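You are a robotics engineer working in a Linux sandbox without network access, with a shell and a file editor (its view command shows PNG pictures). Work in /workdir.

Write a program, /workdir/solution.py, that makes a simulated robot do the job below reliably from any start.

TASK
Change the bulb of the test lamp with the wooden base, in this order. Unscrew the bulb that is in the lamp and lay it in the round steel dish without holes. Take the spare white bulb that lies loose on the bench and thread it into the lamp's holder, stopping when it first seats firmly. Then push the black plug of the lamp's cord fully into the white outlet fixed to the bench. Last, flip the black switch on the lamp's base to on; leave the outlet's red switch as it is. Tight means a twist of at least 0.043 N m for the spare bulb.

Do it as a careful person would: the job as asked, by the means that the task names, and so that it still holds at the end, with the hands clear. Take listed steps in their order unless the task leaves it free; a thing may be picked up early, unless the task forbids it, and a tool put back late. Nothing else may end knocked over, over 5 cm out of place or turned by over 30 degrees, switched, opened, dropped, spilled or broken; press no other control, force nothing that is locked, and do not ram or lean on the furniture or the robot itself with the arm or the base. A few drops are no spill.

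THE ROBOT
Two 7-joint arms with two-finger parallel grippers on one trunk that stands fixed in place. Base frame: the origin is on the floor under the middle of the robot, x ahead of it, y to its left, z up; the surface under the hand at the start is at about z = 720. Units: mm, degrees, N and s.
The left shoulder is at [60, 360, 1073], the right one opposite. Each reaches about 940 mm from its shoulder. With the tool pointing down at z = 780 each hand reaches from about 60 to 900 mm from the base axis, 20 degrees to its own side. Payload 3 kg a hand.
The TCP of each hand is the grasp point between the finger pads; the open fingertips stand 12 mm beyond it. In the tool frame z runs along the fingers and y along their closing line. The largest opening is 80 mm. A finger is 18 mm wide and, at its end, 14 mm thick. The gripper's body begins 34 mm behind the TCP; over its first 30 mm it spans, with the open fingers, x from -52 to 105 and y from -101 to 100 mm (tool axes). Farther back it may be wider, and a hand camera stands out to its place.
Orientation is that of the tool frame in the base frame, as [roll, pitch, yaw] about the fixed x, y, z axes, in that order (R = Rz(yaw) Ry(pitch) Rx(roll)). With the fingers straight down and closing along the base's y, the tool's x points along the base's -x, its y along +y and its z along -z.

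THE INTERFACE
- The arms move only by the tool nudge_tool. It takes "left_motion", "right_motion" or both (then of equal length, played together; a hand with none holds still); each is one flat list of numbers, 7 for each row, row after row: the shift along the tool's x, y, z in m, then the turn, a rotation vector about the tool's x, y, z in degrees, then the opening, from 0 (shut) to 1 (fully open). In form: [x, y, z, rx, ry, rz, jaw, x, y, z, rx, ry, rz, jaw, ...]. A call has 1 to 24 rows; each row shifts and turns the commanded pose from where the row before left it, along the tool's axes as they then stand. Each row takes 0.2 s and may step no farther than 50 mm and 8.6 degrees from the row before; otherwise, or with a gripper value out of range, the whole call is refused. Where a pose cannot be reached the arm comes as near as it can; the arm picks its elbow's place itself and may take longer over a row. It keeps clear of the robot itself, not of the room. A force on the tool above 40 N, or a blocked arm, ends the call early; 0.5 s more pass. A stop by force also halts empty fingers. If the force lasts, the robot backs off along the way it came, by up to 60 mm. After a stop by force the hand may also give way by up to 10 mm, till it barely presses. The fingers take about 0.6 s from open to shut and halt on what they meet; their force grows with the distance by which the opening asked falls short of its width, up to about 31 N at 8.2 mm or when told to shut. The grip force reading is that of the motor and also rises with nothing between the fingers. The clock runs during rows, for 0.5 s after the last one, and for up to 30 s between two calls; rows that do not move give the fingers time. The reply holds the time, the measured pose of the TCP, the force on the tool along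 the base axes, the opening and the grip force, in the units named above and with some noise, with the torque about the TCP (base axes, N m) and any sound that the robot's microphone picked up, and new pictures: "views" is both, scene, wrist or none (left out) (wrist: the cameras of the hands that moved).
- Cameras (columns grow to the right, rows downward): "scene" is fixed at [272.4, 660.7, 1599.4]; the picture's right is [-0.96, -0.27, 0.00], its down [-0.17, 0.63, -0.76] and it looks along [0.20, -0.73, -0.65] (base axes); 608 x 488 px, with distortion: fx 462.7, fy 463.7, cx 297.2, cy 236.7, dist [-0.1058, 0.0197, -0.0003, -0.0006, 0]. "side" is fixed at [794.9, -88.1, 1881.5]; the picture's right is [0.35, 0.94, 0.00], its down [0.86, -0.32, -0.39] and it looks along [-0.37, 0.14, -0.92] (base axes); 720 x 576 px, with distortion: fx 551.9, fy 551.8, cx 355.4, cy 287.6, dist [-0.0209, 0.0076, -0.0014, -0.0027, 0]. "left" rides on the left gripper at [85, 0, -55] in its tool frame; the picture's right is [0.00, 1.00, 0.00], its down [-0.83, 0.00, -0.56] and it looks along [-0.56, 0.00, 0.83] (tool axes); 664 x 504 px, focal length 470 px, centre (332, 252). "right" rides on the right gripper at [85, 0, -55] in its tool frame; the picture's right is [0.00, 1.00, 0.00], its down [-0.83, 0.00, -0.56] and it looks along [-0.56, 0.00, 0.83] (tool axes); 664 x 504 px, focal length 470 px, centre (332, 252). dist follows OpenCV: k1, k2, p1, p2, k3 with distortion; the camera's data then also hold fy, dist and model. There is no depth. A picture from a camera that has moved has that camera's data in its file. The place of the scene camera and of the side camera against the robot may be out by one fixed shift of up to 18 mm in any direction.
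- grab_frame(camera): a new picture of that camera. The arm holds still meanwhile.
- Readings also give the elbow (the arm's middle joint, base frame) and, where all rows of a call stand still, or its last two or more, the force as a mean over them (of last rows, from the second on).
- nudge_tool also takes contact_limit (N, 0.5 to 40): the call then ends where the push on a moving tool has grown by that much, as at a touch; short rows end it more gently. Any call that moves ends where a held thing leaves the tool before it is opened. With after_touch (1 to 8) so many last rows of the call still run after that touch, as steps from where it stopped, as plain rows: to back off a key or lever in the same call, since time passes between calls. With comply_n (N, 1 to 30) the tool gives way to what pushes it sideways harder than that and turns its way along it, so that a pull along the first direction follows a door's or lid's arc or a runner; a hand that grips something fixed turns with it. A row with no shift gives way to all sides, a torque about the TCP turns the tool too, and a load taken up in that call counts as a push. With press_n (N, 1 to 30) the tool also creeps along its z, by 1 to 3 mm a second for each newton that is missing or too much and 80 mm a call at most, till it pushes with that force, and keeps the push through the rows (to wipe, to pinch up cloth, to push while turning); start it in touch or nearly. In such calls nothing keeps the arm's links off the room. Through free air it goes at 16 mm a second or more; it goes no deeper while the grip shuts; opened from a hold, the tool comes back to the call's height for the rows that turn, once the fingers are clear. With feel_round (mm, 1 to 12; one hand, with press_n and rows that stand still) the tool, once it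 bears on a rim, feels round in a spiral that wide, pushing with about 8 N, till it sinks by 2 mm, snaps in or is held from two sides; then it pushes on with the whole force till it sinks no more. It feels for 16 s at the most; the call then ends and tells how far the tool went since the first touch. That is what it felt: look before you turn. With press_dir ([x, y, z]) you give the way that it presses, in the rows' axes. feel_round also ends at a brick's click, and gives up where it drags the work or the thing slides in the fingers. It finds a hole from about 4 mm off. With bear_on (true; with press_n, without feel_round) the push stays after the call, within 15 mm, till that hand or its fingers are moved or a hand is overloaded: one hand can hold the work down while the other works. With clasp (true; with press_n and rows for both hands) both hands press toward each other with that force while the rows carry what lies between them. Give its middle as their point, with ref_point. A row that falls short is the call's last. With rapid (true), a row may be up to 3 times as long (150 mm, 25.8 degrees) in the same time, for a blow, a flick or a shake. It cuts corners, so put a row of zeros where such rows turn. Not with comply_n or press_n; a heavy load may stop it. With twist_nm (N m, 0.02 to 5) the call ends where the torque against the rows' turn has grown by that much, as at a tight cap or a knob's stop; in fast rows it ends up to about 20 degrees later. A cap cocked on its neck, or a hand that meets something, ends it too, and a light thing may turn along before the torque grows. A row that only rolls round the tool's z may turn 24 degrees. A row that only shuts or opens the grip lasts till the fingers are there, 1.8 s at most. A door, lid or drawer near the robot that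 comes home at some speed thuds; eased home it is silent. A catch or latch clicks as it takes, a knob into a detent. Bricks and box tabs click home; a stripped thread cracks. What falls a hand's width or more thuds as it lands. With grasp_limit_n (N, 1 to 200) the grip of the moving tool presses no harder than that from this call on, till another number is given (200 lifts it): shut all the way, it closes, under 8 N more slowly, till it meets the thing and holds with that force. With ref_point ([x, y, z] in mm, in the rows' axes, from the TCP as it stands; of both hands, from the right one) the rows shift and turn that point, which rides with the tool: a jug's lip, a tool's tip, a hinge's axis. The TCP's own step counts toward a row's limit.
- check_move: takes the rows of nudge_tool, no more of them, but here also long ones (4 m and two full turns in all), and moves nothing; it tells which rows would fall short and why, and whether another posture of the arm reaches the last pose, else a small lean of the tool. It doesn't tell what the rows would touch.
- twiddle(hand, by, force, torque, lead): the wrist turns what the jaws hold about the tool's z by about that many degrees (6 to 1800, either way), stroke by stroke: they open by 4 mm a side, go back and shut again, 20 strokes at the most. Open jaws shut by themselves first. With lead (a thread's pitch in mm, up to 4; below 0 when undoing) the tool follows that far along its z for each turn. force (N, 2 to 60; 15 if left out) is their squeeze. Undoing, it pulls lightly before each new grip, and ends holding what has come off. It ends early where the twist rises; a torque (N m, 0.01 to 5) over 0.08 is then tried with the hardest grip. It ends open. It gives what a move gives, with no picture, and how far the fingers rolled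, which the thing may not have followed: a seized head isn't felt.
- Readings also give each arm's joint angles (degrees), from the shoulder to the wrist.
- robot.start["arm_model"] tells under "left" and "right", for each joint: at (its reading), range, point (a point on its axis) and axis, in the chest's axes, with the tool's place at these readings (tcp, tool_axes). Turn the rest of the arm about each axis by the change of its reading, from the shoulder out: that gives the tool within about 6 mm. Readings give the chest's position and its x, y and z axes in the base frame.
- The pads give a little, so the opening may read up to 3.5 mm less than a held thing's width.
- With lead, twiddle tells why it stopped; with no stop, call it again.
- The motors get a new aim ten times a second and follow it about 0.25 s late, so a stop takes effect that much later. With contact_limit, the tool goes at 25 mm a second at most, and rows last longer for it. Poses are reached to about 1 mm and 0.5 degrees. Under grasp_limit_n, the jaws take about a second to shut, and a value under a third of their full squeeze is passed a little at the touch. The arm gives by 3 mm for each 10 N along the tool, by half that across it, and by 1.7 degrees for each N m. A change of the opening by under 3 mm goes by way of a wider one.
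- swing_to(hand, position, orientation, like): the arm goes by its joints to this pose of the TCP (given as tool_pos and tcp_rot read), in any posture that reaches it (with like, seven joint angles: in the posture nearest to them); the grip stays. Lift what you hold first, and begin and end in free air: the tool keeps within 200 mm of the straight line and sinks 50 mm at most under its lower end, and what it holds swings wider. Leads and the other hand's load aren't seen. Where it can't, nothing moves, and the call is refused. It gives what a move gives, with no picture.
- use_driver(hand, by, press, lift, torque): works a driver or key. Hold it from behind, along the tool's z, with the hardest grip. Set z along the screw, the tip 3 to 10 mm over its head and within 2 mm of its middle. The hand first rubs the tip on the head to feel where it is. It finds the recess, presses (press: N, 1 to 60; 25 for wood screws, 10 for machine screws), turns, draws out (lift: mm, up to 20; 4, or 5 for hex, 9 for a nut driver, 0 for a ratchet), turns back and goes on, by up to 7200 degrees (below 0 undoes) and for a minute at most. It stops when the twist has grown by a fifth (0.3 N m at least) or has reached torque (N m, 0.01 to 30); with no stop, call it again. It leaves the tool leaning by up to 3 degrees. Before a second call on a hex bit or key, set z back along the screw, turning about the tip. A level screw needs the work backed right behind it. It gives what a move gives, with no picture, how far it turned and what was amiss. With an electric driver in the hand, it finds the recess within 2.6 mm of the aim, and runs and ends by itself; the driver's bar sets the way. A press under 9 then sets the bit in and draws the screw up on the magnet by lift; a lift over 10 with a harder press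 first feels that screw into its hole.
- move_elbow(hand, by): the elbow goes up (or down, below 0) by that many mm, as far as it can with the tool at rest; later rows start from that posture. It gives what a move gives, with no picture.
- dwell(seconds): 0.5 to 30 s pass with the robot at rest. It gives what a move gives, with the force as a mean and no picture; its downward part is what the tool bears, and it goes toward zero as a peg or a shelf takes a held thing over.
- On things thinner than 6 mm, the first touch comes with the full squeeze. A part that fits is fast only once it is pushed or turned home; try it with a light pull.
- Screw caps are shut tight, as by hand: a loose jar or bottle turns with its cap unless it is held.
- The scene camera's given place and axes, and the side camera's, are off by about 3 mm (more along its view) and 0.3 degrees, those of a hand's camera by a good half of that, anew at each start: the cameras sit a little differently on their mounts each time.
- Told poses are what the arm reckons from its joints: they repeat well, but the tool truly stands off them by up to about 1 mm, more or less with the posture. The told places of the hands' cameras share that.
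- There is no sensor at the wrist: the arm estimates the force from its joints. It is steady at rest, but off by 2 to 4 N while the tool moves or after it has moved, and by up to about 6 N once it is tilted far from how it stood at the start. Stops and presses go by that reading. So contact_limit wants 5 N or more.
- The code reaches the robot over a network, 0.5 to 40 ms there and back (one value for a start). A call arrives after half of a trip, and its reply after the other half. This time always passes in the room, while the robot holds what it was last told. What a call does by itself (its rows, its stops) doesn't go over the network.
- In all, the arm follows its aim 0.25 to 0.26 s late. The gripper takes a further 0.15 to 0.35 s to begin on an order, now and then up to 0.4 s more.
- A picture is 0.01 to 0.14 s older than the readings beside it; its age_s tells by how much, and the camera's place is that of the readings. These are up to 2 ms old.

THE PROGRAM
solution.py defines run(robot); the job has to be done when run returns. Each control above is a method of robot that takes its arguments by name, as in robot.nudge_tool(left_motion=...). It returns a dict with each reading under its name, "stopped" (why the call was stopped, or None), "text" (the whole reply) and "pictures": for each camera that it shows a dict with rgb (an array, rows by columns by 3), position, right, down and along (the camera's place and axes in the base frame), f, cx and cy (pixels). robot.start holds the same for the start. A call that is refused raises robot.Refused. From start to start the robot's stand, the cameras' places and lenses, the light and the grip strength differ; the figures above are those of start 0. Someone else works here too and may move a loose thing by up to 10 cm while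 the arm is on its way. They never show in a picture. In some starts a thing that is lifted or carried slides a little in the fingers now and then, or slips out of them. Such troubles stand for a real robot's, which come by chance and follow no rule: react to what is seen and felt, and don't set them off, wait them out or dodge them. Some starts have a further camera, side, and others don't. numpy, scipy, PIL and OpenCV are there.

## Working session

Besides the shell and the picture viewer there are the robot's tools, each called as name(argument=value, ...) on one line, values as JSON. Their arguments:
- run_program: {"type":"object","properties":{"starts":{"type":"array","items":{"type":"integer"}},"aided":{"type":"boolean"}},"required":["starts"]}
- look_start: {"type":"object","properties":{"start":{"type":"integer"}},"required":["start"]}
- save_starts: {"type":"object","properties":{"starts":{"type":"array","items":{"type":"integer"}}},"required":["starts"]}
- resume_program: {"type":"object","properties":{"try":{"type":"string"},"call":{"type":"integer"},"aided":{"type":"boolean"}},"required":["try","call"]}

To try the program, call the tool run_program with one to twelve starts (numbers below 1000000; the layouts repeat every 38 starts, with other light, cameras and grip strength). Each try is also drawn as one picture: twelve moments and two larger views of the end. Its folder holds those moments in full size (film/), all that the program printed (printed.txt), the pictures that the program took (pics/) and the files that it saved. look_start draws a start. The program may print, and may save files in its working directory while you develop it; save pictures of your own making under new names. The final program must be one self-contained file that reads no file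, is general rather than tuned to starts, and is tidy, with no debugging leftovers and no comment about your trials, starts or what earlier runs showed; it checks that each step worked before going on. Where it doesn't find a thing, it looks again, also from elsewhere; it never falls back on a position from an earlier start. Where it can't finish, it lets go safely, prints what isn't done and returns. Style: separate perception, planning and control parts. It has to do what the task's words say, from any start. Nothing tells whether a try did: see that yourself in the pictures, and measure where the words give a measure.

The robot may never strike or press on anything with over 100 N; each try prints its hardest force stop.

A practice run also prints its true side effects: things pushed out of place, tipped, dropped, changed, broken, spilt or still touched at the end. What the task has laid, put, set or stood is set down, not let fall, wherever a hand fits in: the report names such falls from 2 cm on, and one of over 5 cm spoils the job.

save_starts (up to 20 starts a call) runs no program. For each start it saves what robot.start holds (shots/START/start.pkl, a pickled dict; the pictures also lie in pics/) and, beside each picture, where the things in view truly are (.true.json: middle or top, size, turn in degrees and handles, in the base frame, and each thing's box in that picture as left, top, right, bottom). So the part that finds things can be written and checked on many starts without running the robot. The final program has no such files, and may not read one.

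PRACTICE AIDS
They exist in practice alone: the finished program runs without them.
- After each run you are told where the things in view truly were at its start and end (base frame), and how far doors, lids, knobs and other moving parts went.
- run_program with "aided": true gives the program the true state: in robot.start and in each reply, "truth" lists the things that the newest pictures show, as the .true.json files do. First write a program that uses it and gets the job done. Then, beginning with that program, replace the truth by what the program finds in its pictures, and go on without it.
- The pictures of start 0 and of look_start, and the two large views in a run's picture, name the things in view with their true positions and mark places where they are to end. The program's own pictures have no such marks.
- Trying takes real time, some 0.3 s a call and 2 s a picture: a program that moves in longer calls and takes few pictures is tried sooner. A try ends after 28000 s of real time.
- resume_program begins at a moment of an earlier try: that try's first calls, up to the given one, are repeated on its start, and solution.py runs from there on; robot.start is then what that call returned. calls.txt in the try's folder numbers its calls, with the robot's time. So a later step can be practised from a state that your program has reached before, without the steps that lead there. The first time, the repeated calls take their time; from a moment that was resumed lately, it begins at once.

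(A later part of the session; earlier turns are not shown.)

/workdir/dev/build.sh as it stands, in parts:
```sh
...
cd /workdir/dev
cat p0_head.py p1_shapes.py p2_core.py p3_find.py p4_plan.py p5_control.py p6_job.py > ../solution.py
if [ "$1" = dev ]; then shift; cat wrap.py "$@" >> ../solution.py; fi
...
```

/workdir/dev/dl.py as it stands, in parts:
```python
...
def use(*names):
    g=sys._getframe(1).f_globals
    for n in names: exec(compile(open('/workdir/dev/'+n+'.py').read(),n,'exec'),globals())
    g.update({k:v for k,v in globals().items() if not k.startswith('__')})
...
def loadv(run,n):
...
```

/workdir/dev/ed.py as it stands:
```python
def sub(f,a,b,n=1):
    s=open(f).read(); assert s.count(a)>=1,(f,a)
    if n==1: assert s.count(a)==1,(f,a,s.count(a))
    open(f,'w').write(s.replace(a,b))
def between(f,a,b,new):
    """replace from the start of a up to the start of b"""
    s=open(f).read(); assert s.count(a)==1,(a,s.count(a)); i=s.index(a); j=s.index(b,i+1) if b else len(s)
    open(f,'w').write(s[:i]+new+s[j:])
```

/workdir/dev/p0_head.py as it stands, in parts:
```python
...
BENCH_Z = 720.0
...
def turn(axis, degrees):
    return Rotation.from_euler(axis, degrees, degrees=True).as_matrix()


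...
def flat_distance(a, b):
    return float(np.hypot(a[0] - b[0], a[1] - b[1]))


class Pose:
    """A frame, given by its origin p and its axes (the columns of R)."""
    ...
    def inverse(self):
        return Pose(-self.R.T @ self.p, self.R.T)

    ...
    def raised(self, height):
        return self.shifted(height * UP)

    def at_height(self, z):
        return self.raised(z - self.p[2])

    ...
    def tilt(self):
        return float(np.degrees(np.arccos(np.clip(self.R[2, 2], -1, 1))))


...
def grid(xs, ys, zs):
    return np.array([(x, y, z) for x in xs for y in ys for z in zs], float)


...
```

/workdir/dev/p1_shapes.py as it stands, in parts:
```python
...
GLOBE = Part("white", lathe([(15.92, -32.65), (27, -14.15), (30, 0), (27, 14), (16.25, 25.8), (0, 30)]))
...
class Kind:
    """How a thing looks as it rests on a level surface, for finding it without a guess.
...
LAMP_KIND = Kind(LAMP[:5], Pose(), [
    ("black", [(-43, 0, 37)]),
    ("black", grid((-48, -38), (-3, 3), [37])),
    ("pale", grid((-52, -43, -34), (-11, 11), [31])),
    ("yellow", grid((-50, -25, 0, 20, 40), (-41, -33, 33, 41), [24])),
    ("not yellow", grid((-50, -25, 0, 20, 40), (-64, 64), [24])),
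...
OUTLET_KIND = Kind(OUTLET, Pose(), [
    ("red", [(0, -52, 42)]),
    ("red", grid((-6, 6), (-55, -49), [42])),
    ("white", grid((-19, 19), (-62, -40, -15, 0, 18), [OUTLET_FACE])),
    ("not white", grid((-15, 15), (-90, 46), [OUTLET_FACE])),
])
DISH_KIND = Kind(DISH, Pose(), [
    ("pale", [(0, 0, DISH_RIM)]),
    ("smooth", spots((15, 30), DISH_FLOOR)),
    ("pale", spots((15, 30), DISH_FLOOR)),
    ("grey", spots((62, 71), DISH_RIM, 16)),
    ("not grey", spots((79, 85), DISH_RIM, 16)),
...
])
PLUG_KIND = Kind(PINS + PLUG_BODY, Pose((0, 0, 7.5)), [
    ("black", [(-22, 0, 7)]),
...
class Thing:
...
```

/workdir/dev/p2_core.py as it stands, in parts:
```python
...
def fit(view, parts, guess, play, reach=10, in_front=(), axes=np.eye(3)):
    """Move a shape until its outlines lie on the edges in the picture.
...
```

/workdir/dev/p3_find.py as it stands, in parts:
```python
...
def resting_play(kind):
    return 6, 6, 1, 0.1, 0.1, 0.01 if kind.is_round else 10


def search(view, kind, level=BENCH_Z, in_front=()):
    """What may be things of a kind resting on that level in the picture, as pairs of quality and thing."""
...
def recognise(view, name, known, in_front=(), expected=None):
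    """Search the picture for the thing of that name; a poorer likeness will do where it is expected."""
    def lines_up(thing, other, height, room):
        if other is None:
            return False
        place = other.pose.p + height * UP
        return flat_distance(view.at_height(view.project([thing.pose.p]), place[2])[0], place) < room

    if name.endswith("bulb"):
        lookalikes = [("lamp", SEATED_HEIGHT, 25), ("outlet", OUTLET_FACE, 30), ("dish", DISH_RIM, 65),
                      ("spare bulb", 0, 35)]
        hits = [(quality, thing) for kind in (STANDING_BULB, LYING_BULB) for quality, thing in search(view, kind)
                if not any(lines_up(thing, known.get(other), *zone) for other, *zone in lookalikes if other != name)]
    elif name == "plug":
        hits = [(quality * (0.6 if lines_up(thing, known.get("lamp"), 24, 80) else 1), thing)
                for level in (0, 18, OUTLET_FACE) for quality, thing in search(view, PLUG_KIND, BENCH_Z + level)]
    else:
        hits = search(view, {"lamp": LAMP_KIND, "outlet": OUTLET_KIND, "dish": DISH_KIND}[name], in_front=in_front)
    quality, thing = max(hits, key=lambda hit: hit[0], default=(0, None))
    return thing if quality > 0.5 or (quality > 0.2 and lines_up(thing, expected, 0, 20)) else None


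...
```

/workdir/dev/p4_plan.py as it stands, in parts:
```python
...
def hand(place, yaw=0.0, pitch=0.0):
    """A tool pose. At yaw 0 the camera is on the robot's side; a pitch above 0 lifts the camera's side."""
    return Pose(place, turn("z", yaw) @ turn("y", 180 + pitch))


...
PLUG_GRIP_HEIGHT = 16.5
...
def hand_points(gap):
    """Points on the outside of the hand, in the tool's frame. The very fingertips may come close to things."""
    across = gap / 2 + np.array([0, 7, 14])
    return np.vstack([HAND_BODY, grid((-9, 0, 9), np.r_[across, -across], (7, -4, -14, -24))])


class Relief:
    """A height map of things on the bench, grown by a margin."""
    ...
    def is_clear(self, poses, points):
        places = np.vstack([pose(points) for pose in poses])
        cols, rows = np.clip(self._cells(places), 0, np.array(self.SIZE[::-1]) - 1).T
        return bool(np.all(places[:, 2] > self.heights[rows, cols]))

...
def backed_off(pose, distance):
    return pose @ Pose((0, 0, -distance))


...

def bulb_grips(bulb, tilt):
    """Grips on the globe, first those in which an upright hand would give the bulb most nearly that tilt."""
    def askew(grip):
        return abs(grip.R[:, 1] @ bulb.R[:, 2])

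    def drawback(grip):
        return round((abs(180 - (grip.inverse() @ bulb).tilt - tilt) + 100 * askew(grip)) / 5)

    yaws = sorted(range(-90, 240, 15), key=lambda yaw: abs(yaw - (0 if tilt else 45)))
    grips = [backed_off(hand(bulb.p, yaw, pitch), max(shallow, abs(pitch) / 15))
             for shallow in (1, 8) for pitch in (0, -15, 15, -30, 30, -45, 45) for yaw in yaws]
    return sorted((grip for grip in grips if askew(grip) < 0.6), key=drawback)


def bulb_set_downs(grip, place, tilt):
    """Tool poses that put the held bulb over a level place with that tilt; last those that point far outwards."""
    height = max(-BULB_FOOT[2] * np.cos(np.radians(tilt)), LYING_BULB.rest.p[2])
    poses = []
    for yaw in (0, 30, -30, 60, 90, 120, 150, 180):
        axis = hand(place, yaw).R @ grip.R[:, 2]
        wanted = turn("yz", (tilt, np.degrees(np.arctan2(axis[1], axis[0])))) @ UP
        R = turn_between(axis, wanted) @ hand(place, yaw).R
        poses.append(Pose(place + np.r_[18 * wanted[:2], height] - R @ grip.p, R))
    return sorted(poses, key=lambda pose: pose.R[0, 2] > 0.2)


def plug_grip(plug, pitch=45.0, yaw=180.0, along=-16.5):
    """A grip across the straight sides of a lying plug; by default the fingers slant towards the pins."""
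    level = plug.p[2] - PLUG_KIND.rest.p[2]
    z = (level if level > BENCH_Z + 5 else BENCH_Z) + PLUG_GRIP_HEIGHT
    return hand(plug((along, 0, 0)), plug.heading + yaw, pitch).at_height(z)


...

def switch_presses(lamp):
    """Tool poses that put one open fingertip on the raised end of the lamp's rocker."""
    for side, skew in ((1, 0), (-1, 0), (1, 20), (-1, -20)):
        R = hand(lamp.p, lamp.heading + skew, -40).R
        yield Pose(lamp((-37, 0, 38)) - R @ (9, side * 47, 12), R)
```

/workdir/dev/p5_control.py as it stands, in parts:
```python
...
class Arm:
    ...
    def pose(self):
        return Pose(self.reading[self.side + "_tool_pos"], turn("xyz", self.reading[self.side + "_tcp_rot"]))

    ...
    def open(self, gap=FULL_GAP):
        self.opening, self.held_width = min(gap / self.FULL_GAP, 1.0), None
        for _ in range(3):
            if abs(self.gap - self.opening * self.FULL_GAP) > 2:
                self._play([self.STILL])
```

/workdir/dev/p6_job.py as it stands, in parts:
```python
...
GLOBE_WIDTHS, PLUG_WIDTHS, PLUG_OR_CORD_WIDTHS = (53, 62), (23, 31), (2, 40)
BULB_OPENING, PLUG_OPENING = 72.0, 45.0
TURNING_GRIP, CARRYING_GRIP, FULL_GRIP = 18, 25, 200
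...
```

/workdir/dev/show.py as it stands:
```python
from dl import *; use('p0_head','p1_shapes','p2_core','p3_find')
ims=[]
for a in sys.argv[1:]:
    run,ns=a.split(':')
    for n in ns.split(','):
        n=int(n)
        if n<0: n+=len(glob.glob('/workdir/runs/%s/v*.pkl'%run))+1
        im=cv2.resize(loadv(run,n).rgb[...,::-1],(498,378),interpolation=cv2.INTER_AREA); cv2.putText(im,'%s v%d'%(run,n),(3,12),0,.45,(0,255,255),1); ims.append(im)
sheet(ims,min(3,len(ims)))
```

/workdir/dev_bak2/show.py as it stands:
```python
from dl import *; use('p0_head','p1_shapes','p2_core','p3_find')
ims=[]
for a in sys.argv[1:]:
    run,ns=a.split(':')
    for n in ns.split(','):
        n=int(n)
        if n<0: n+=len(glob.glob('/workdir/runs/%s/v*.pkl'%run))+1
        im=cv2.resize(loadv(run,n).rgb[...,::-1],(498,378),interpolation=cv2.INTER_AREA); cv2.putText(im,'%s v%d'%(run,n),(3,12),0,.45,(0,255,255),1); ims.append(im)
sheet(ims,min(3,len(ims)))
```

run_program(starts=[0,1,2,4,5,6], aided=true)

```text
start 0: the program ran to its end; ended at 543 s after 466 calls; force stops 0; side effects: none; picture: runs/024_start0/film.png
truly, at the start (base frame, mm): test lamp middle [695.0, -130.0, 751.0], turned -90.0 degrees; lamp bulb middle [700.0, -130.0, 812.0], turned -90.0 degrees; parts dish top [480.0, 190.0, 734.0], turned -90.0 degrees; black lamp plug middle [535.0, -59.0, 727.0], turned -150.0 degrees; bench outlet middle [907.0, 19.0, 927.0], turned -90.0 degrees; lamp switch middle [656.0, -130.0, 755.0], turned to -12.0 degrees (shut -12.0, open 12.0)
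truly, at the end (base frame, mm): test lamp middle [696.0, -130.0, 751.0], turned -97.0 degrees; lamp bulb middle [478.0, 189.0, 758.0], turned 74.0 degrees; parts dish top [480.0, 190.0, 734.0], turned -90.0 degrees; black lamp plug middle [620.0, 51.0, 766.0], turned -90.0 degrees; bench outlet middle [907.0, 19.0, 927.0], turned -90.0 degrees; lamp switch middle [659.0, -125.0, 755.0], turned to 12.0 degrees (shut -12.0, open 12.0); spare bulb middle [701.0, -130.0, 812.0], turned 46.0 degrees; lamp cord middle [573.0, -139.0, 746.0]; outlet switch middle [621.0, -2.0, 759.0], turned to 12.0 degrees (shut -12.0, open 12.0); insulating tape roll middle [340.0, -250.0, 729.0], turned -90.0 degrees; kitchen scale tare button middle [684.0, -395.0, 739.0], slid to -0.0 (shut 0.0, open 2.0); kitchen scale middle [770.0, -340.0, 729.0], turned -90.0 degrees; steel parts dish middle [480.0, 190.0, 741.0], turned -90.0 degrees
truly, parts that move: lamp switch turns from -12 (shut) to 12 (open) degrees: -12 at the start, -12 to 12 on the way, 12 at the end; outlet switch turns from -12 (shut) to 12 (open) degrees: 12 at the start, 12 to 12 on the way, 12 at the end; kitchen scale tare button slides from 0 (shut) to 2 (open) mm: -0 at the start, -0 to -0 on the way, -0 at the end; black-plug drawer slides from 0 (shut) to 117 (open) mm: 0 at the start, 0 to 0 on the way, 0 at the end; blue-plug drawer slides from 0 (shut) to 117 (open) mm: 0 at the start, 0 to 0 on the way, 0 at the end; grey-plug drawer slides from 0 (shut) to 117 (open) mm: 0 at the start, 0 to 0 on the way, 0 at the end; passed-goods drawer slides from 0 (shut) to 117 (open) mm: 0 at the start, 0 to 0 on the way, 0 at the end; green-plug drawer slides from 0 (shut) to 117 (open) mm: 0 at the start, 0 to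 0 on the way, 0 at the end
INJECT old abort
Setback: test.
INJECT old drop
Setback: what the hand held has slipped out.
INJECT spare topple
Setback: test.
INJECT spare drop
Setback: the bulb does not sit in the fingers as it should.
Setback: what the hand held has slipped out.
INJECT plug drop
Setback: what the hand held has slipped out.
Setback: the hand cannot get to where it is needed.
INJECT plug drop
Setback: what the hand held has slipped out.
Setback: the hand cannot get to where it is needed.
Done: the old bulb lies in the dish, and the lamp is lit.
t=543 pics=124 calls=466 mount [ 86.1  -0.1 -55.7]

start 1: the program ran to its end; ended at 248 s after 207 calls; force stops 0; side effects: none; picture: runs/024_start1/film.png
truly, at the start (base frame, mm): test lamp middle [695.0, -230.0, 751.0], turned -90.0 degrees; lamp bulb middle [700.0, -230.0, 812.0], turned -90.0 degrees; parts dish top [480.0, 90.0, 734.0], turned -90.0 degrees; black lamp plug middle [535.0, -159.0, 727.0], turned -150.0 degrees; bench outlet middle [907.0, -81.0, 927.0], turned -90.0 degrees; lamp switch middle [656.0, -230.0, 755.0], turned to -12.0 degrees (shut -12.0, open 12.0)
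truly, at the end (base frame, mm): test lamp middle [696.0, -230.0, 751.0], turned -89.0 degrees; lamp bulb middle [479.0, 90.0, 758.0], turned -99.0 degrees; parts dish top [480.0, 90.0, 734.0], turned -90.0 degrees; black lamp plug middle [535.0, -159.0, 727.0], turned -150.0 degrees; bench outlet middle [907.0, -81.0, 927.0], turned -90.0 degrees; lamp switch middle [657.0, -231.0, 755.0], turned to -12.0 degrees (shut -12.0, open 12.0); outlet switch middle [621.0, -102.0, 759.0], turned to 12.0 degrees (shut -12.0, open 12.0); spare bulb middle [274.0, -225.0, 766.0], turned -2.0 degrees; steel parts dish middle [480.0, 90.0, 741.0], turned -90.0 degrees; insulating tape roll middle [340.0, -350.0, 729.0], turned -90.0 degrees; lamp cord middle [584.0, -376.0, 723.0]
truly, parts that move: lamp switch turns from -12 (shut) to 12 (open) degrees: -12 at the start, -12 to -12 on the way, -12 at the end; outlet switch turns from -12 (shut) to 12 (open) degrees: 12 at the start, 12 to 12 on the way, 12 at the end; kitchen scale tare button slides from 0 (shut) to 2 (open) mm: -0 at the start, -0 to -0 on the way, -0 at the end; black-plug drawer slides from 0 (shut) to 117 (open) mm: 0 at the start, 0 to 0 on the way, 0 at the end; blue-plug drawer slides from 0 (shut) to 117 (open) mm: 0 at the start, 0 to 0 on the way, 0 at the end; grey-plug drawer slides from 0 (shut) to 117 (open) mm: 0 at the start, 0 to 0 on the way, 0 at the end; passed-goods drawer slides from 0 (shut) to 117 (open) mm: 0 at the start, 0 to 0 on the way, 0 at the end; green-plug drawer slides from 0 (shut) to 117 (open) mm: 0 at the start, 0 to 0 on the way, 0 at the end
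INJECT old abort
Setback: test.
INJECT old drop
Setback: what the hand held has slipped out.
INJECT spare topple
Setback: test.
Setback: the hand cannot get to where it is needed.
Setback: the hand cannot get to where it is needed.
Setback: the hand cannot get to where it is needed.
Setback: the hand cannot get to where it is needed.
Setback: the hand cannot get to where it is needed.
Setback: the hand cannot get to where it is needed.
Setback: the hand cannot get to where it is needed.
Stopped, as the hand cannot get to where it is needed. Not done: threading the spare bulb in, plugging the lamp in, switching the lamp on.
t=248 pics=45 calls=207 mount [ 85.2   0.7 -53.6]

start 2: the program ran to its end; ended at 314 s after 243 calls; force stops 2, the hardest at 40 N; side effects: lamp bulb was let fall 2 cm into its place; picture: runs/024_start2/film.png
truly, at the start (base frame, mm): test lamp middle [695.0, -180.0, 751.0], turned -90.0 degrees; lamp bulb middle [700.0, -180.0, 812.0], turned -90.0 degrees; parts dish top [480.0, 140.0, 734.0], turned -90.0 degrees; black lamp plug middle [535.0, -109.0, 727.0], turned -150.0 degrees; bench outlet middle [907.0, -31.0, 927.0], turned -90.0 degrees; lamp switch middle [656.0, -180.0, 755.0], turned to -12.0 degrees (shut -12.0, open 12.0)
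truly, at the end (base frame, mm): test lamp middle [697.0, -180.0, 751.0], turned -89.0 degrees; lamp bulb middle [509.0, -188.0, 768.0], turned -41.0 degrees; parts dish top [480.0, 140.0, 734.0], turned -90.0 degrees; black lamp plug middle [535.0, -109.0, 727.0], turned -150.0 degrees; bench outlet middle [907.0, -31.0, 927.0], turned -90.0 degrees; lamp switch middle [658.0, -181.0, 755.0], turned to -12.0 degrees (shut -12.0, open 12.0); spare bulb middle [340.0, -100.0, 769.0], turned -90.0 degrees; outlet switch middle [621.0, -52.0, 759.0], turned to 12.0 degrees (shut -12.0, open 12.0); insulating tape roll middle [340.0, -300.0, 729.0], turned -90.0 degrees; lamp cord middle [584.0, -326.0, 723.0]; steel parts dish middle [480.0, 140.0, 741.0], turned -90.0 degrees
truly, parts that move: lamp switch turns from -12 (shut) to 12 (open) degrees: -12 at the start, -12 to -12 on the way, -12 at the end; outlet switch turns from -12 (shut) to 12 (open) degrees: 12 at the start, 12 to 12 on the way, 12 at the end; kitchen scale tare button slides from 0 (shut) to 2 (open) mm: -0 at the start, -0 to -0 on the way, -0 at the end; black-plug drawer slides from 0 (shut) to 117 (open) mm: 0 at the start, 0 to 0 on the way, 0 at the end; blue-plug drawer slides from 0 (shut) to 117 (open) mm: 0 at the start, 0 to 0 on the way, 0 at the end; grey-plug drawer slides from 0 (shut) to 117 (open) mm: 0 at the start, 0 to 0 on the way, 0 at the end; passed-goods drawer slides from 0 (shut) to 117 (open) mm: 0 at the start, 0 to 0 on the way, 0 at the end; green-plug drawer slides from 0 (shut) to 117 (open) mm: 0 at the start, 0 to 0 on the way, 0 at the end
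INJECT old abort
Setback: test.
INJECT old drop
Setback: what the hand held has slipped out.
Setback: something is in the hand's way.
Setback: something is in the hand's way.
Setback: something is in the hand's way.
Setback: something is in the hand's way.
Setback: something is in the hand's way.
Setback: something is in the hand's way.
Stopped, as something is in the hand's way. Not done: laying the old bulb in the dish, threading the spare bulb in, plugging the lamp in, switching the lamp on.
t=314 pics=62 calls=243 mount [ 86.1  -0.1 -55.1]

start 4: the program ran to its end; ended at 558 s after 478 calls; force stops 0; side effects: none; picture: runs/024_start4/film.png
truly, at the start (base frame, mm): test lamp middle [695.0, -230.0, 751.0], turned -90.0 degrees; lamp bulb middle [700.0, -230.0, 812.0], turned -90.0 degrees; parts dish top [480.0, 90.0, 734.0], turned -90.0 degrees; black lamp plug middle [535.0, -159.0, 727.0], turned -150.0 degrees; bench outlet middle [907.0, -81.0, 927.0], turned -90.0 degrees; lamp switch middle [656.0, -230.0, 755.0], turned to -12.0 degrees (shut -12.0, open 12.0)
truly, at the end (base frame, mm): test lamp middle [697.0, -228.0, 751.0], turned -100.0 degrees; lamp bulb middle [478.0, 90.0, 758.0], turned -97.0 degrees; parts dish top [480.0, 90.0, 734.0], turned -90.0 degrees; black lamp plug middle [620.0, -49.0, 766.0], turned -90.0 degrees; bench outlet middle [907.0, -81.0, 927.0], turned -90.0 degrees; lamp switch middle [660.0, -222.0, 755.0], turned to 12.0 degrees (shut -12.0, open 12.0); spare bulb middle [702.0, -229.0, 812.0], turned -180.0 degrees; lamp cord middle [572.0, -238.0, 746.0]; outlet switch middle [621.0, -102.0, 759.0], turned to 11.8 degrees (shut -12.0, open 12.0); insulating tape roll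 middle [340.0, -350.0, 729.0], turned -90.0 degrees; kitchen scale tare button middle [684.0, -495.0, 739.0], slid to -0.0 (shut 0.0, open 2.0); kitchen scale middle [770.0, -440.0, 729.0], turned -90.0 degrees; steel parts dish middle [480.0, 90.0, 741.0], turned -90.0 degrees
truly, parts that move: lamp switch turns from -12 (shut) to 12 (open) degrees: -12 at the start, -12 to 12 on the way, 12 at the end; outlet switch turns from -12 (shut) to 12 (open) degrees: 12 at the start, 11.8 to 12 on the way, 11.8 at the end; kitchen scale tare button slides from 0 (shut) to 2 (open) mm: -0 at the start, -0 to -0 on the way, -0 at the end; black-plug drawer slides from 0 (shut) to 117 (open) mm: 0 at the start, 0 to 0 on the way, 0 at the end; blue-plug drawer slides from 0 (shut) to 117 (open) mm: 0 at the start, 0 to 0 on the way, 0 at the end; grey-plug drawer slides from 0 (shut) to 117 (open) mm: 0 at the start, 0 to 0 on the way, 0 at the end; passed-goods drawer slides from 0 (shut) to 117 (open) mm: 0 at the start, 0 to 0 on the way, 0 at the end; green-plug drawer slides from 0 (shut) to 117 (open) mm: 0 at the start, 0 to 0 on the way, 0 at the end
INJECT old abort
Setback: test.
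INJECT old drop
Setback: what the hand held has slipped out.
INJECT spare topple
Setback: test.
INJECT spare drop
Setback: what the hand held has slipped out.
INJECT plug drop
Setback: what the hand held has slipped out.
Setback: the hand cannot get to where it is needed.
INJECT plug drop
Setback: what the hand held has slipped out.
Setback: the hand cannot get to where it is needed.
Done: the old bulb lies in the dish, and the lamp is lit.
t=558 pics=123 calls=478 mount [ 85.4   1.8 -54.2]

start 5: the program ran to its end; ended at 523 s after 415 calls; force stops 0; side effects: none; picture: runs/024_start5/film.png
truly, at the start (base frame, mm): test lamp middle [695.0, -180.0, 751.0], turned -90.0 degrees; lamp bulb middle [700.0, -180.0, 812.0], turned -90.0 degrees; parts dish top [480.0, 140.0, 734.0], turned -90.0 degrees; black lamp plug middle [535.0, -109.0, 727.0], turned -150.0 degrees; bench outlet middle [907.0, -31.0, 927.0], turned -90.0 degrees; lamp switch middle [656.0, -180.0, 755.0], turned to -12.0 degrees (shut -12.0, open 12.0)
truly, at the end (base frame, mm): test lamp middle [696.0, -180.0, 751.0], turned -97.0 degrees; lamp bulb middle [476.0, 129.0, 758.0], turned 67.0 degrees; parts dish top [480.0, 140.0, 734.0], turned -90.0 degrees; black lamp plug middle [574.0, -65.0, 727.0], turned -144.0 degrees; bench outlet middle [907.0, -31.0, 927.0], turned -90.0 degrees; lamp switch middle [657.0, -175.0, 755.0], turned to -12.0 degrees (shut -12.0, open 12.0); spare bulb middle [701.0, -180.0, 812.0], turned 74.0 degrees; outlet switch middle [621.0, -52.0, 759.0], turned to 12.0 degrees (shut -12.0, open 12.0); lamp cord middle [597.0, -293.0, 723.0]; insulating tape roll middle [340.0, -300.0, 729.0], turned -90.0 degrees;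 steel parts dish middle [480.0, 140.0, 741.0], turned -90.0 degrees
truly, parts that move: lamp switch turns from -12 (shut) to 12 (open) degrees: -12 at the start, -12 to -12 on the way, -12 at the end; outlet switch turns from -12 (shut) to 12 (open) degrees: 12 at the start, 12 to 12 on the way, 12 at the end; kitchen scale tare button slides from 0 (shut) to 2 (open) mm: -0 at the start, -0 to -0 on the way, -0 at the end; black-plug drawer slides from 0 (shut) to 117 (open) mm: 0 at the start, 0 to 0 on the way, 0 at the end; blue-plug drawer slides from 0 (shut) to 117 (open) mm: 0 at the start, 0 to 0 on the way, 0 at the end; grey-plug drawer slides from 0 (shut) to 117 (open) mm: 0 at the start, 0 to 0 on the way, 0 at the end; passed-goods drawer slides from 0 (shut) to 117 (open) mm: 0 at the start, 0 to 0 on the way, 0 at the end; green-plug drawer slides from 0 (shut) to 117 (open) mm: 0 at the start, 0 to 0 on the way, 0 at the end
INJECT old abort
Setback: test.
INJECT old drop
Setback: what the hand held has slipped out.
INJECT spare topple
Setback: test.
INJECT spare drop
Setback: what the hand held has slipped out.
INJECT plug drop
Setback: what the hand held has slipped out.
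Setback: the hand cannot get to where it is needed.
Setback: the hand cannot get to where it is needed.
Setback: the hand cannot get to where it is needed.
Setback: the hand cannot get to where it is needed.
Setback: the hand cannot get to where it is needed.
Setback: the hand cannot get to where it is needed.
Setback: the hand cannot get to where it is needed.
Stopped, as the hand cannot get to where it is needed. Not done: plugging the lamp in, switching the lamp on.
t=523 pics=111 calls=415 mount [ 85.5   1.7 -57.2]

start 6: the program ran to its end; ended at 226 s after 168 calls; force stops 0; side effects: none; picture: runs/024_start6/film.png
truly, at the start (base frame, mm): test lamp middle [695.0, -130.0, 751.0], turned -90.0 degrees; lamp bulb middle [700.0, -130.0, 812.0], turned -90.0 degrees; parts dish top [480.0, 190.0, 734.0], turned -90.0 degrees; black lamp plug middle [535.0, -59.0, 727.0], turned -150.0 degrees; bench outlet middle [907.0, 19.0, 927.0], turned -90.0 degrees; lamp switch middle [656.0, -130.0, 755.0], turned to -12.0 degrees (shut -12.0, open 12.0)
truly, at the end (base frame, mm): test lamp middle [696.0, -130.0, 751.0], turned -90.0 degrees; lamp bulb middle [561.0, 96.0, 744.0], turned 128.0 degrees; parts dish top [480.0, 190.0, 734.0], turned -90.0 degrees; black lamp plug middle [535.0, -59.0, 727.0], turned -150.0 degrees; bench outlet middle [907.0, 19.0, 927.0], turned -90.0 degrees; lamp switch middle [657.0, -130.0, 755.0], turned to -12.0 degrees (shut -12.0, open 12.0); spare bulb middle [340.0, -50.0, 769.0], turned -90.0 degrees; outlet switch middle [621.0, -2.0, 759.0], turned to 12.0 degrees (shut -12.0, open 12.0); insulating tape roll middle [340.0, -250.0, 729.0], turned -90.0 degrees; lamp cord middle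 [584.0, -276.0, 723.0]; kitchen scale tare button middle [684.0, -395.0, 739.0], slid to -0.0 (shut 0.0, open 2.0); steel parts dish middle [480.0, 190.0, 741.0], turned -90.0 degrees
truly, parts that move: lamp switch turns from -12 (shut) to 12 (open) degrees: -12 at the start, -12 to -12 on the way, -12 at the end; outlet switch turns from -12 (shut) to 12 (open) degrees: 12 at the start, 12 to 12 on the way, 12 at the end; kitchen scale tare button slides from 0 (shut) to 2 (open) mm: -0 at the start, -0 to -0 on the way, -0 at the end; black-plug drawer slides from 0 (shut) to 117 (open) mm: 0 at the start, 0 to 0 on the way, 0 at the end; blue-plug drawer slides from 0 (shut) to 117 (open) mm: 0 at the start, 0 to 0 on the way, 0 at the end; grey-plug drawer slides from 0 (shut) to 117 (open) mm: 0 at the start, 0 to 0 on the way, 0 at the end; passed-goods drawer slides from 0 (shut) to 117 (open) mm: 0 at the start, 0 to 0 on the way, 0 at the end; green-plug drawer slides from 0 (shut) to 117 (open) mm: 0 at the start, 0 to 0 on the way, 0 at the end
INJECT old abort
Setback: test.
INJECT old drop
Setback: what the hand held has slipped out.
Setback: the hand cannot get to where it is needed.
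Setback: the hand cannot get to where it is needed.
Setback: the hand cannot get to where it is needed.
Setback: the hand cannot get to where it is needed.
Setback: the hand cannot get to where it is needed.
Setback: the hand cannot get to where it is needed.
Stopped, as the hand cannot get to where it is needed. Not done: laying the old bulb in the dish, threading the spare bulb in, plugging the lamp in, switching the lamp on.
t=226 pics=50 calls=168 mount [ 85.5   0.5 -58.8]
```

```bash
cd /workdir/dev; python3 show.py 024_start1:-1 024_start2:-1,-2 024_start5:-1 024_start6:-1; cd ../runs; for s in 1 5; do tail -9 024_start$s/log.txt | head -4| cut -c1-170; done; grep "TRUE spare" 024_start1/log.txt | tail -2;  grep "TRUE lamp bulb" 024_start2/log.txt | tail -3; sed -n '/INJECT old drop/,$p' 024_start2/log.txt | grep "take\|mv touch\|stopped" | head -12 | cut -c1-230
```

```text
 245.6 c203     chk right hand would fall short: row 2 (row 2: the arm is stretched; short by 290.0 mm and 5.0 degrees; no clear posture reaches the last pose from here)
 245.6 c204     chk right hand would fall short: row 2 (row 2: the arm is stretched; short by 259.0 mm and 0.0 degrees; no clear posture reaches the last pose from here)
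 245.6 c205     chk right hand would fall short: row 2 (row 2: the arm is stretched; short by 217.0 mm and 4.0 degrees; no clear posture reaches the last pose from here)
Setback: the hand cannot get to where it is needed.
 516.2 c412    recognise v111 plug ()  -> P[569.1 -57.5 727.2] h129.1 t0.0
Setback: the hand cannot get to where it is needed.
 516.2 c412 >> let_go
 516.2 c412 >> release
  11.2 c5       TRUE spare bulb [340.0, -150.0, 769.0] -90.0 0
 213.7 c153       TRUE spare bulb [274.0, -225.0, 766.0] -2.0 180
 140.5 c107       TRUE lamp bulb [497.0, -191.0, 766.0] -41.0 180
 172.6 c130       TRUE lamp bulb [497.0, -191.0, 766.0] -40.0 180
 198.4 c150       TRUE lamp bulb [509.0, -188.0, 768.0] -41.0 165
 159.5 c121 >> take old bulb (_, _, _) P[ 496.7 -190.1  747.9] h-120.0 t180.0 25 (53, 62)
 161.8 c122     mv touch {'contact_limit': 8} [496.6, -189.5, 785.1] [-179.8, -0.1, -119.7] F [0.7, -0.5, 6.3] Tz -0.06 g 72.0 j1 -12.7 stopped in row 8 (right hand): the force on the tool passed its limit  ['stops so far: 1, the 
 162.9 c123     mv touch {'contact_limit': 8} [496.3, -189.7, 784.1] [-179.9, -0.2, -119.7] F [0.0, -0.4, 0.6] Tz 0.01 g 72.0 j1 -12.7 stopped in row 3 (right hand): the force on the tool changed by as muc ['stops so far: 1, the h
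 164.2 c124     mv touch {'contact_limit': 8} [497.3, -189.7, 784.7] [-179.8, -0.1, -119.7] F [0.5, 0.2, 2.0] Tz 0.02 g 72.0 j1 -12.6 stopped in row 4 (right hand): the force on the tool changed by as muc ['stops so far: 1, the ha
 184.6 c142 >> take old bulb (_, _, _) P[ 496.7 -191.7  746.3] h90.0 t180.0 25 (53, 62)
 186.5 c143     mv touch {'contact_limit': 8} [499.5, -190.7, 784.6] [179.8, -0.2, 89.8] F [0.0, -0.6, 6.5] Tz 0.0 g 72.0 j1 21.7 stopped in row 7 (right hand): the force on the tool passed its limit  ['stops so far: 2, the hardes
 187.8 c144     mv touch {'contact_limit': 8} [499.4, -190.4, 784.4] [179.9, -0.1, 89.9] F [0.0, -0.9, 2.0] Tz -0.1 g 72.0 j1 23.9 stopped in row 4 (right hand): the force on the tool changed by as muc ['stops so far: 2, the harde
 225.9 c172 >> take old bulb (_, _, _) P[ 503.9 -188.7  750.7] h-75.0 t180.0 25 (53, 62)
 228.2 c173     mv touch {'contact_limit': 8} [504.7, -188.0, 784.5] [179.8, -0.1, -75.0] F [-0.9, 0.0, 1.0] Tz 0.0 g 72.0 j1 -20.8 stopped in row 9 (right hand): the force on the tool changed by as muc ['stops so far: 2, the hard
 229.3 c174     mv touch {'contact_limit': 8} [504.7, -188.8, 784.6] [180.0, -0.1, -75.0] F [-0.8, 0.1, 1.0] Tz -0.05 g 72.0 j1 -20.7 stopped in row 3 (right hand): the force on the tool changed by as muc ['stops so far: 2, the ha
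 259.1 c197 >> take old bulb (_, _, _) P[ 503.9 -189.3  756.3] h105.0 t180.0 25 (53, 62)
 262.0 c198     mv touch {'contact_limit': 8} [504.6, -189.3, 784.4] [179.8, -0.2, 105.0] F [0.4, -0.6, 1.9] Tz 0.01 g 72.0 j1 9.9 stopped in row 12 (right hand): the force on the tool changed by as mu ['stops so far: 2, the harde
```

View /tmp/m.png

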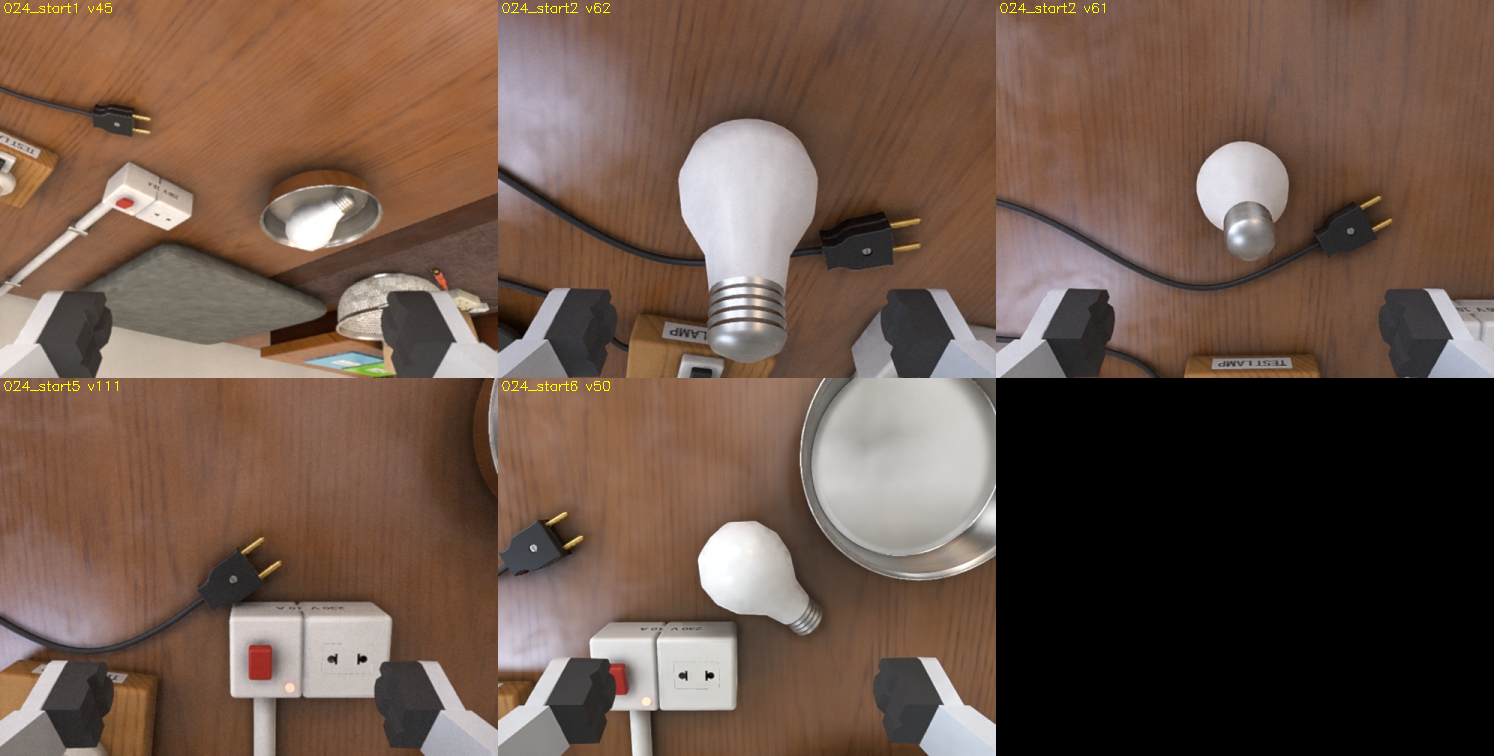

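```bash
cd /workdir/dev; grep "recognise.*spare" ../runs/024_start1/log.txt | cut -c1-120; cat > /tmp/e.py <<'EOF'
import sys; sys.path.insert(0,'/workdir/dev')
from ed import *
sub('p1_shapes.py','''PLUG_KIND = Kind(''','''UPTURNED_BULB = Kind([GLOBE], Pose((0, 0, 29), turn("y", 180)), STANDING_BULB.patches, is_round=True)
PLUG_KIND = Kind(''')
sub('p3_find.py','''        hits = [(quality, thing) for kind in (STANDING_BULB, LYING_BULB) for quality, thing in search(view, kind)
''','''        hits = [(quality, thing)
                for kind in (STANDING_BULB, LYING_BULB, UPTURNED_BULB) for quality, thing in search(view, kind)
''')
between('p4_plan.py','def plug_grip(','def switch_presses','''def plug_grip(plug, pitch=45.0, yaw=180.0, place=(-16.5, 0, 0)):
    """A grip across the straight sides of a lying plug; by default the fingers slant towards the pins."""
    level = plug.p[2] - PLUG_KIND.rest.p[2]
    z = (level if level > BENCH_Z + 5 else BENCH_Z) + PLUG_GRIP_HEIGHT
    return hand(plug(place), plug.heading + yaw, pitch).at_height(z)


def steep_plug_grips(plug):
    """Grips on a plug, or on the root of its cord, where it leans on something or lies close to it."""
    holds = (-14, 0), (-7, 0), (-30, 0), (-10, 20), (-10, -20), (-30, 30), (-30, -30), (-50, 0), (-60, 30), (-60, -30)
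    return [plug_grip(plug.raised(-deeper), pitch, yaw + skew, (along, aside, 0))
            for along, skew in holds for aside in (0, 6, -6)
            for pitch in (0, 15, -15, 30, -30) for yaw in (180, 0) for deeper in (12, 0)]


''')
between('p4_plan.py','def bulb_grips(','def bulb_set_downs','''def bulb_grips(bulb, tilt):
    """Grips on the globe, first those in which an upright hand would give the bulb most nearly that tilt."""
    yaws = sorted(range(-90, 240, 15), key=lambda yaw: abs(yaw - (0 if tilt else 45)))
    rated = []
    for shallow, pitch, yaw in grid((1, 8), (0, -15, 15, -30, 30, -45, 45), yaws):
        grip = backed_off(hand(bulb.p, yaw, pitch), max(shallow, abs(pitch) / 15))
        slant, askew = 180 - (grip.inverse() @ bulb).tilt, abs(grip.R[:, 1] @ bulb.R[:, 2])
        if slant < 140 and askew < 0.6:
            rated.append((round((abs(slant - tilt) + 100 * askew) / 5), grip))
    return [grip for _, grip in sorted(rated, key=lambda pair: pair[0])]


''')
sub('p6_job.py','72.0, 45.0','67.0, 45.0')
EOF
python3 /tmp/e.py; cat > /tmp/t.py <<'EOF'
import sys,time,re; sys.path.insert(0,'/workdir/dev')
from dl import *; use('p0_head','p1_shapes','p2_core','p3_find','p4_plan')
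np.set_printoptions(precision=1,suppress=True)
def show(run,n,name):
    v=loadv(run,n); t=v.truth.get(name)
    if not t: return
    c=t['centre']; out=[]
    for K in (STANDING_BULB,LYING_BULB,UPTURNED_BULB):
        h=[(q,x) for q,x in search(v,K) if flat_distance(x.pose.p,c)<60]
        q,x=max(h,key=lambda a:a[0],default=(0,None)); out.append('%.2f/%.2f'%(q,fit(v,K.parts,x.pose,resting_play(K),7)[1] if x else 0))
    print(run,n,'tilt',t.get('tilt'),'h %.0f'%(v.camera.p[2]-720),out)
for run,name,key in (('024_start2','lamp bulb','old bulb'),('024_start0','spare bulb','spare bulb')):
    L=open('/workdir/runs/%s/log.txt'%run).read().split('\n'); ns=[]; on=False
    for l in L:
        if '>> home_in' in l: on=key in l
        m=re.search(r'(follow|recognise) v(\d+)',l)
        if m and ((on and m[1]=='follow') or key in l): ns.append(int(m[2]))
    for n in sorted(set(ns))[:12]: show(run,n,name)
v=loadv('024_start5',111); K={'outlet':OUTLET_KIND,'dish':DISH_KIND,'spare bulb':STANDING_BULB,'lamp':LAMP_KIND,'old bulb':LYING_BULB}
T=[Thing(K[k],p) for k,p in v.things.items() if k in K]; rel=Relief(T,4); rel0=Relief(T,0)
rng=np.random.default_rng(0); n=0; bad=[]
while n<400:
    b=Pose((rng.uniform(520,700),rng.uniform(-150,80),720),turn('z',rng.uniform(40,170)))@PLUG_KIND.rest if n else Pose((569.1,-57.5,727.2),turn('z',129))
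    if not rel0.is_clear([b.raised(2)],np.vstack([p.vertices for p in PLUG_KIND.parts]+[[(-55,0,0)]])): continue
    n+=1
    if not any(rel.is_clear([g],hand_points(45)) for g in steep_plug_grips(b)): bad.append((b.p[:2].round(),round(b.heading)))
print(len(bad),bad[:8])
EOF
python3 /tmp/t.py
```

```text
   5.3 c3    recognise v1 spare bulb ()  -> P[ 342.8 -149.7  790.1] h0.0 t0.0
 213.7 c153    recognise v39 spare bulb ()  -> None
 215.7 c155    recognise v40 spare bulb ()  -> None
 217.7 c157    recognise v41 spare bulb ()  -> None
 219.8 c159    recognise v42 spare bulb ()  -> None
 221.7 c161    recognise v43 spare bulb ()  -> None
 223.7 c163    recognise v44 spare bulb ()  -> None
 225.8 c165    recognise v45 spare bulb ()  -> P[655.5 518.7 748.8] h-88.0 t76.0
Still running in the background as job /tmp/bash_jobs.1000/1b145c62f515 (pid 5551).
```

```bash
kill -- -$(cat /tmp/bash_jobs.1000/1b145c62f515/pid) 2>/dev/null; cd /workdir/dev; ls -la; wc -l p*.py; cat /tmp/t.py; ps aux | grep python | head
```

```text
total 212
drwxr-xr-x 2 agent agent  4096 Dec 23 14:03 .
drwxr-xr-x 9 agent agent  4096 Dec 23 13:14 ..
-rwxr-xr-x 1 agent agent   316 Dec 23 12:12 build.sh
-rw-r--r-- 1 agent agent  1268 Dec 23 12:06 c_bulb.py
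-rw-r--r-- 1 agent agent   866 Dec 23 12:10 c_dish.py
-rw-r--r-- 1 agent agent  1850 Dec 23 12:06 c_lamp.py
-rw-r--r-- 1 agent agent  2457 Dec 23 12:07 c_plug.py
-rw-r--r-- 1 agent agent  5277 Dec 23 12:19 dl.py
-rw-r--r-- 1 agent agent   387 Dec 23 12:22 ed.py
-rw-r--r-- 1 agent agent  2929 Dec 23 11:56 lib0.py
-rw-r--r-- 1 agent agent   649 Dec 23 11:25 mont.py
-rw-r--r-- 1 agent agent  1217 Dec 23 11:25 ortho.py
-rw-r--r-- 1 agent agent  2930 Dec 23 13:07 p0_head.py
-rw-r--r-- 1 agent agent  5183 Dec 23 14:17 p1_shapes.py
-rw-r--r-- 1 agent agent  7089 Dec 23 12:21 p2_core.py
-rw-r--r-- 1 agent agent 10250 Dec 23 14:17 p3_find.py
-rw-r--r-- 1 agent agent  7248 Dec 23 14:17 p4_plan.py
-rw-r--r-- 1 agent agent  4695 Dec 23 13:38 p5_control.py
-rw-r--r-- 1 agent agent 23988 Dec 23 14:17 p6_job.py
-rw-r--r-- 1 agent agent  1499 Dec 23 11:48 relang.py
-rw-r--r-- 1 agent agent  8371 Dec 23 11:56 rough.py
-rw-r--r-- 1 agent agent   424 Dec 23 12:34 show.py
-rw-r--r-- 1 agent agent  1072 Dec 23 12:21 t_bih.py
-rw-r--r-- 1 agent agent  1192 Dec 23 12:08 t_col.py
-rw-r--r-- 1 agent agent   925 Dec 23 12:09 t_find.py
-rw-r--r-- 1 agent agent  2047 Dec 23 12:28 t_hb.py
-rw-r--r-- 1 agent agent   858 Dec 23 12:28 t_hp.py
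-rw-r--r-- 1 agent agent   815 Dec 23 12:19 t_mount.py
-rw-r--r-- 1 agent agent  1648 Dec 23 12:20 t_mount2.py
-rw-r--r-- 1 agent agent  1215 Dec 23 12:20 t_mount3.py
-rw-r--r-- 1 agent agent  1067 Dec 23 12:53 t_pl.py
-rw-r--r-- 1 agent agent  1781 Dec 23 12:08 t_rel.py
-rw-r--r-- 1 agent agent   863 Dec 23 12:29 t_v.py
-rw-r--r-- 1 agent agent  4255 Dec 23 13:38 wrap.py
-rw-r--r-- 1 agent agent  1114 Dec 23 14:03 x_bulb.py
-rw-r--r-- 1 agent agent   315 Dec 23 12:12 x_chk.py
-rw-r--r-- 1 agent agent   701 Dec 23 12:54 x_dropplug.py
-rw-r--r-- 1 agent agent  2103 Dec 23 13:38 x_move.py
   90 p0_head.py
  124 p1_shapes.py
  129 p2_core.py
  209 p3_find.py
  150 p4_plan.py
  115 p5_control.py
  543 p6_job.py
 1360 total
import sys,time,re; sys.path.insert(0,'/workdir/dev')
from dl import *; use('p0_head','p1_shapes','p2_core','p3_find','p4_plan')
np.set_printoptions(precision=1,suppress=True)
def show(run,n,name):
    v=loadv(run,n); t=v.truth.get(name)
    if not t: return
    c=t['centre']; out=[]
    for K in (STANDING_BULB,LYING_BULB,UPTURNED_BULB):
        h=[(q,x) for q,x in search(v,K) if flat_distance(x.pose.p,c)<60]
        q,x=max(h,key=lambda a:a[0],default=(0,None)); out.append('%.2f/%.2f'%(q,fit(v,K.parts,x.pose,resting_play(K),7)[1] if x else 0))
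    print(run,n,'tilt',t.get('tilt'),'h %.0f'%(v.camera.p[2]-720),out)
for run,name,key in (('024_start2','lamp bulb','old bulb'),('024_start0','spare bulb','spare bulb')):
    L=open('/workdir/runs/%s/log.txt'%run).read().split('\n'); ns=[]; on=False
    for l in L:
        if '>> home_in' in l: on=key in l
        m=re.search(r'(follow|recognise) v(\d+)',l)
        if m and ((on and m[1]=='follow') or key in l): ns.append(int(m[2]))
    for n in sorted(set(ns))[:12]: show(run,n,name)
v=loadv('024_start5',111); K={'outlet':OUTLET_KIND,'dish':DISH_KIND,'spare bulb':STANDING_BULB,'lamp':LAMP_KIND,'old bulb':LYING_BULB}
T=[Thing(K[k],p) for k,p in v.things.items() if k in K]; rel=Relief(T,4); rel0=Relief(T,0)
rng=np.random.default_rng(0); n=0; bad=[]
while n<400:
    b=Pose((rng.uniform(520,700),rng.uniform(-150,80),720),turn('z',rng.uniform(40,170)))@PLUG_KIND.rest if n else Pose((569.1,-57.5,727.2),turn('z',129))
    if not rel0.is_clear([b.raised(2)],np.vstack([p.vertices for p in PLUG_KIND.parts]+[[(-55,0,0)]])): continue
    n+=1
    if not any(rel.is_clear([g],hand_points(45)) for g in steep_plug_grips(b)): bad.append((b.p[:2].round(),round(b.heading)))
print(len(bad),bad[:8])
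agent     5558 99.2  0.0      0     0 ?        Z    14:17  12:38 [python3.13] <defunct>
agent     5585  0.0  0.0   4320  2652 ?        S    14:30   0:00 grep python
```

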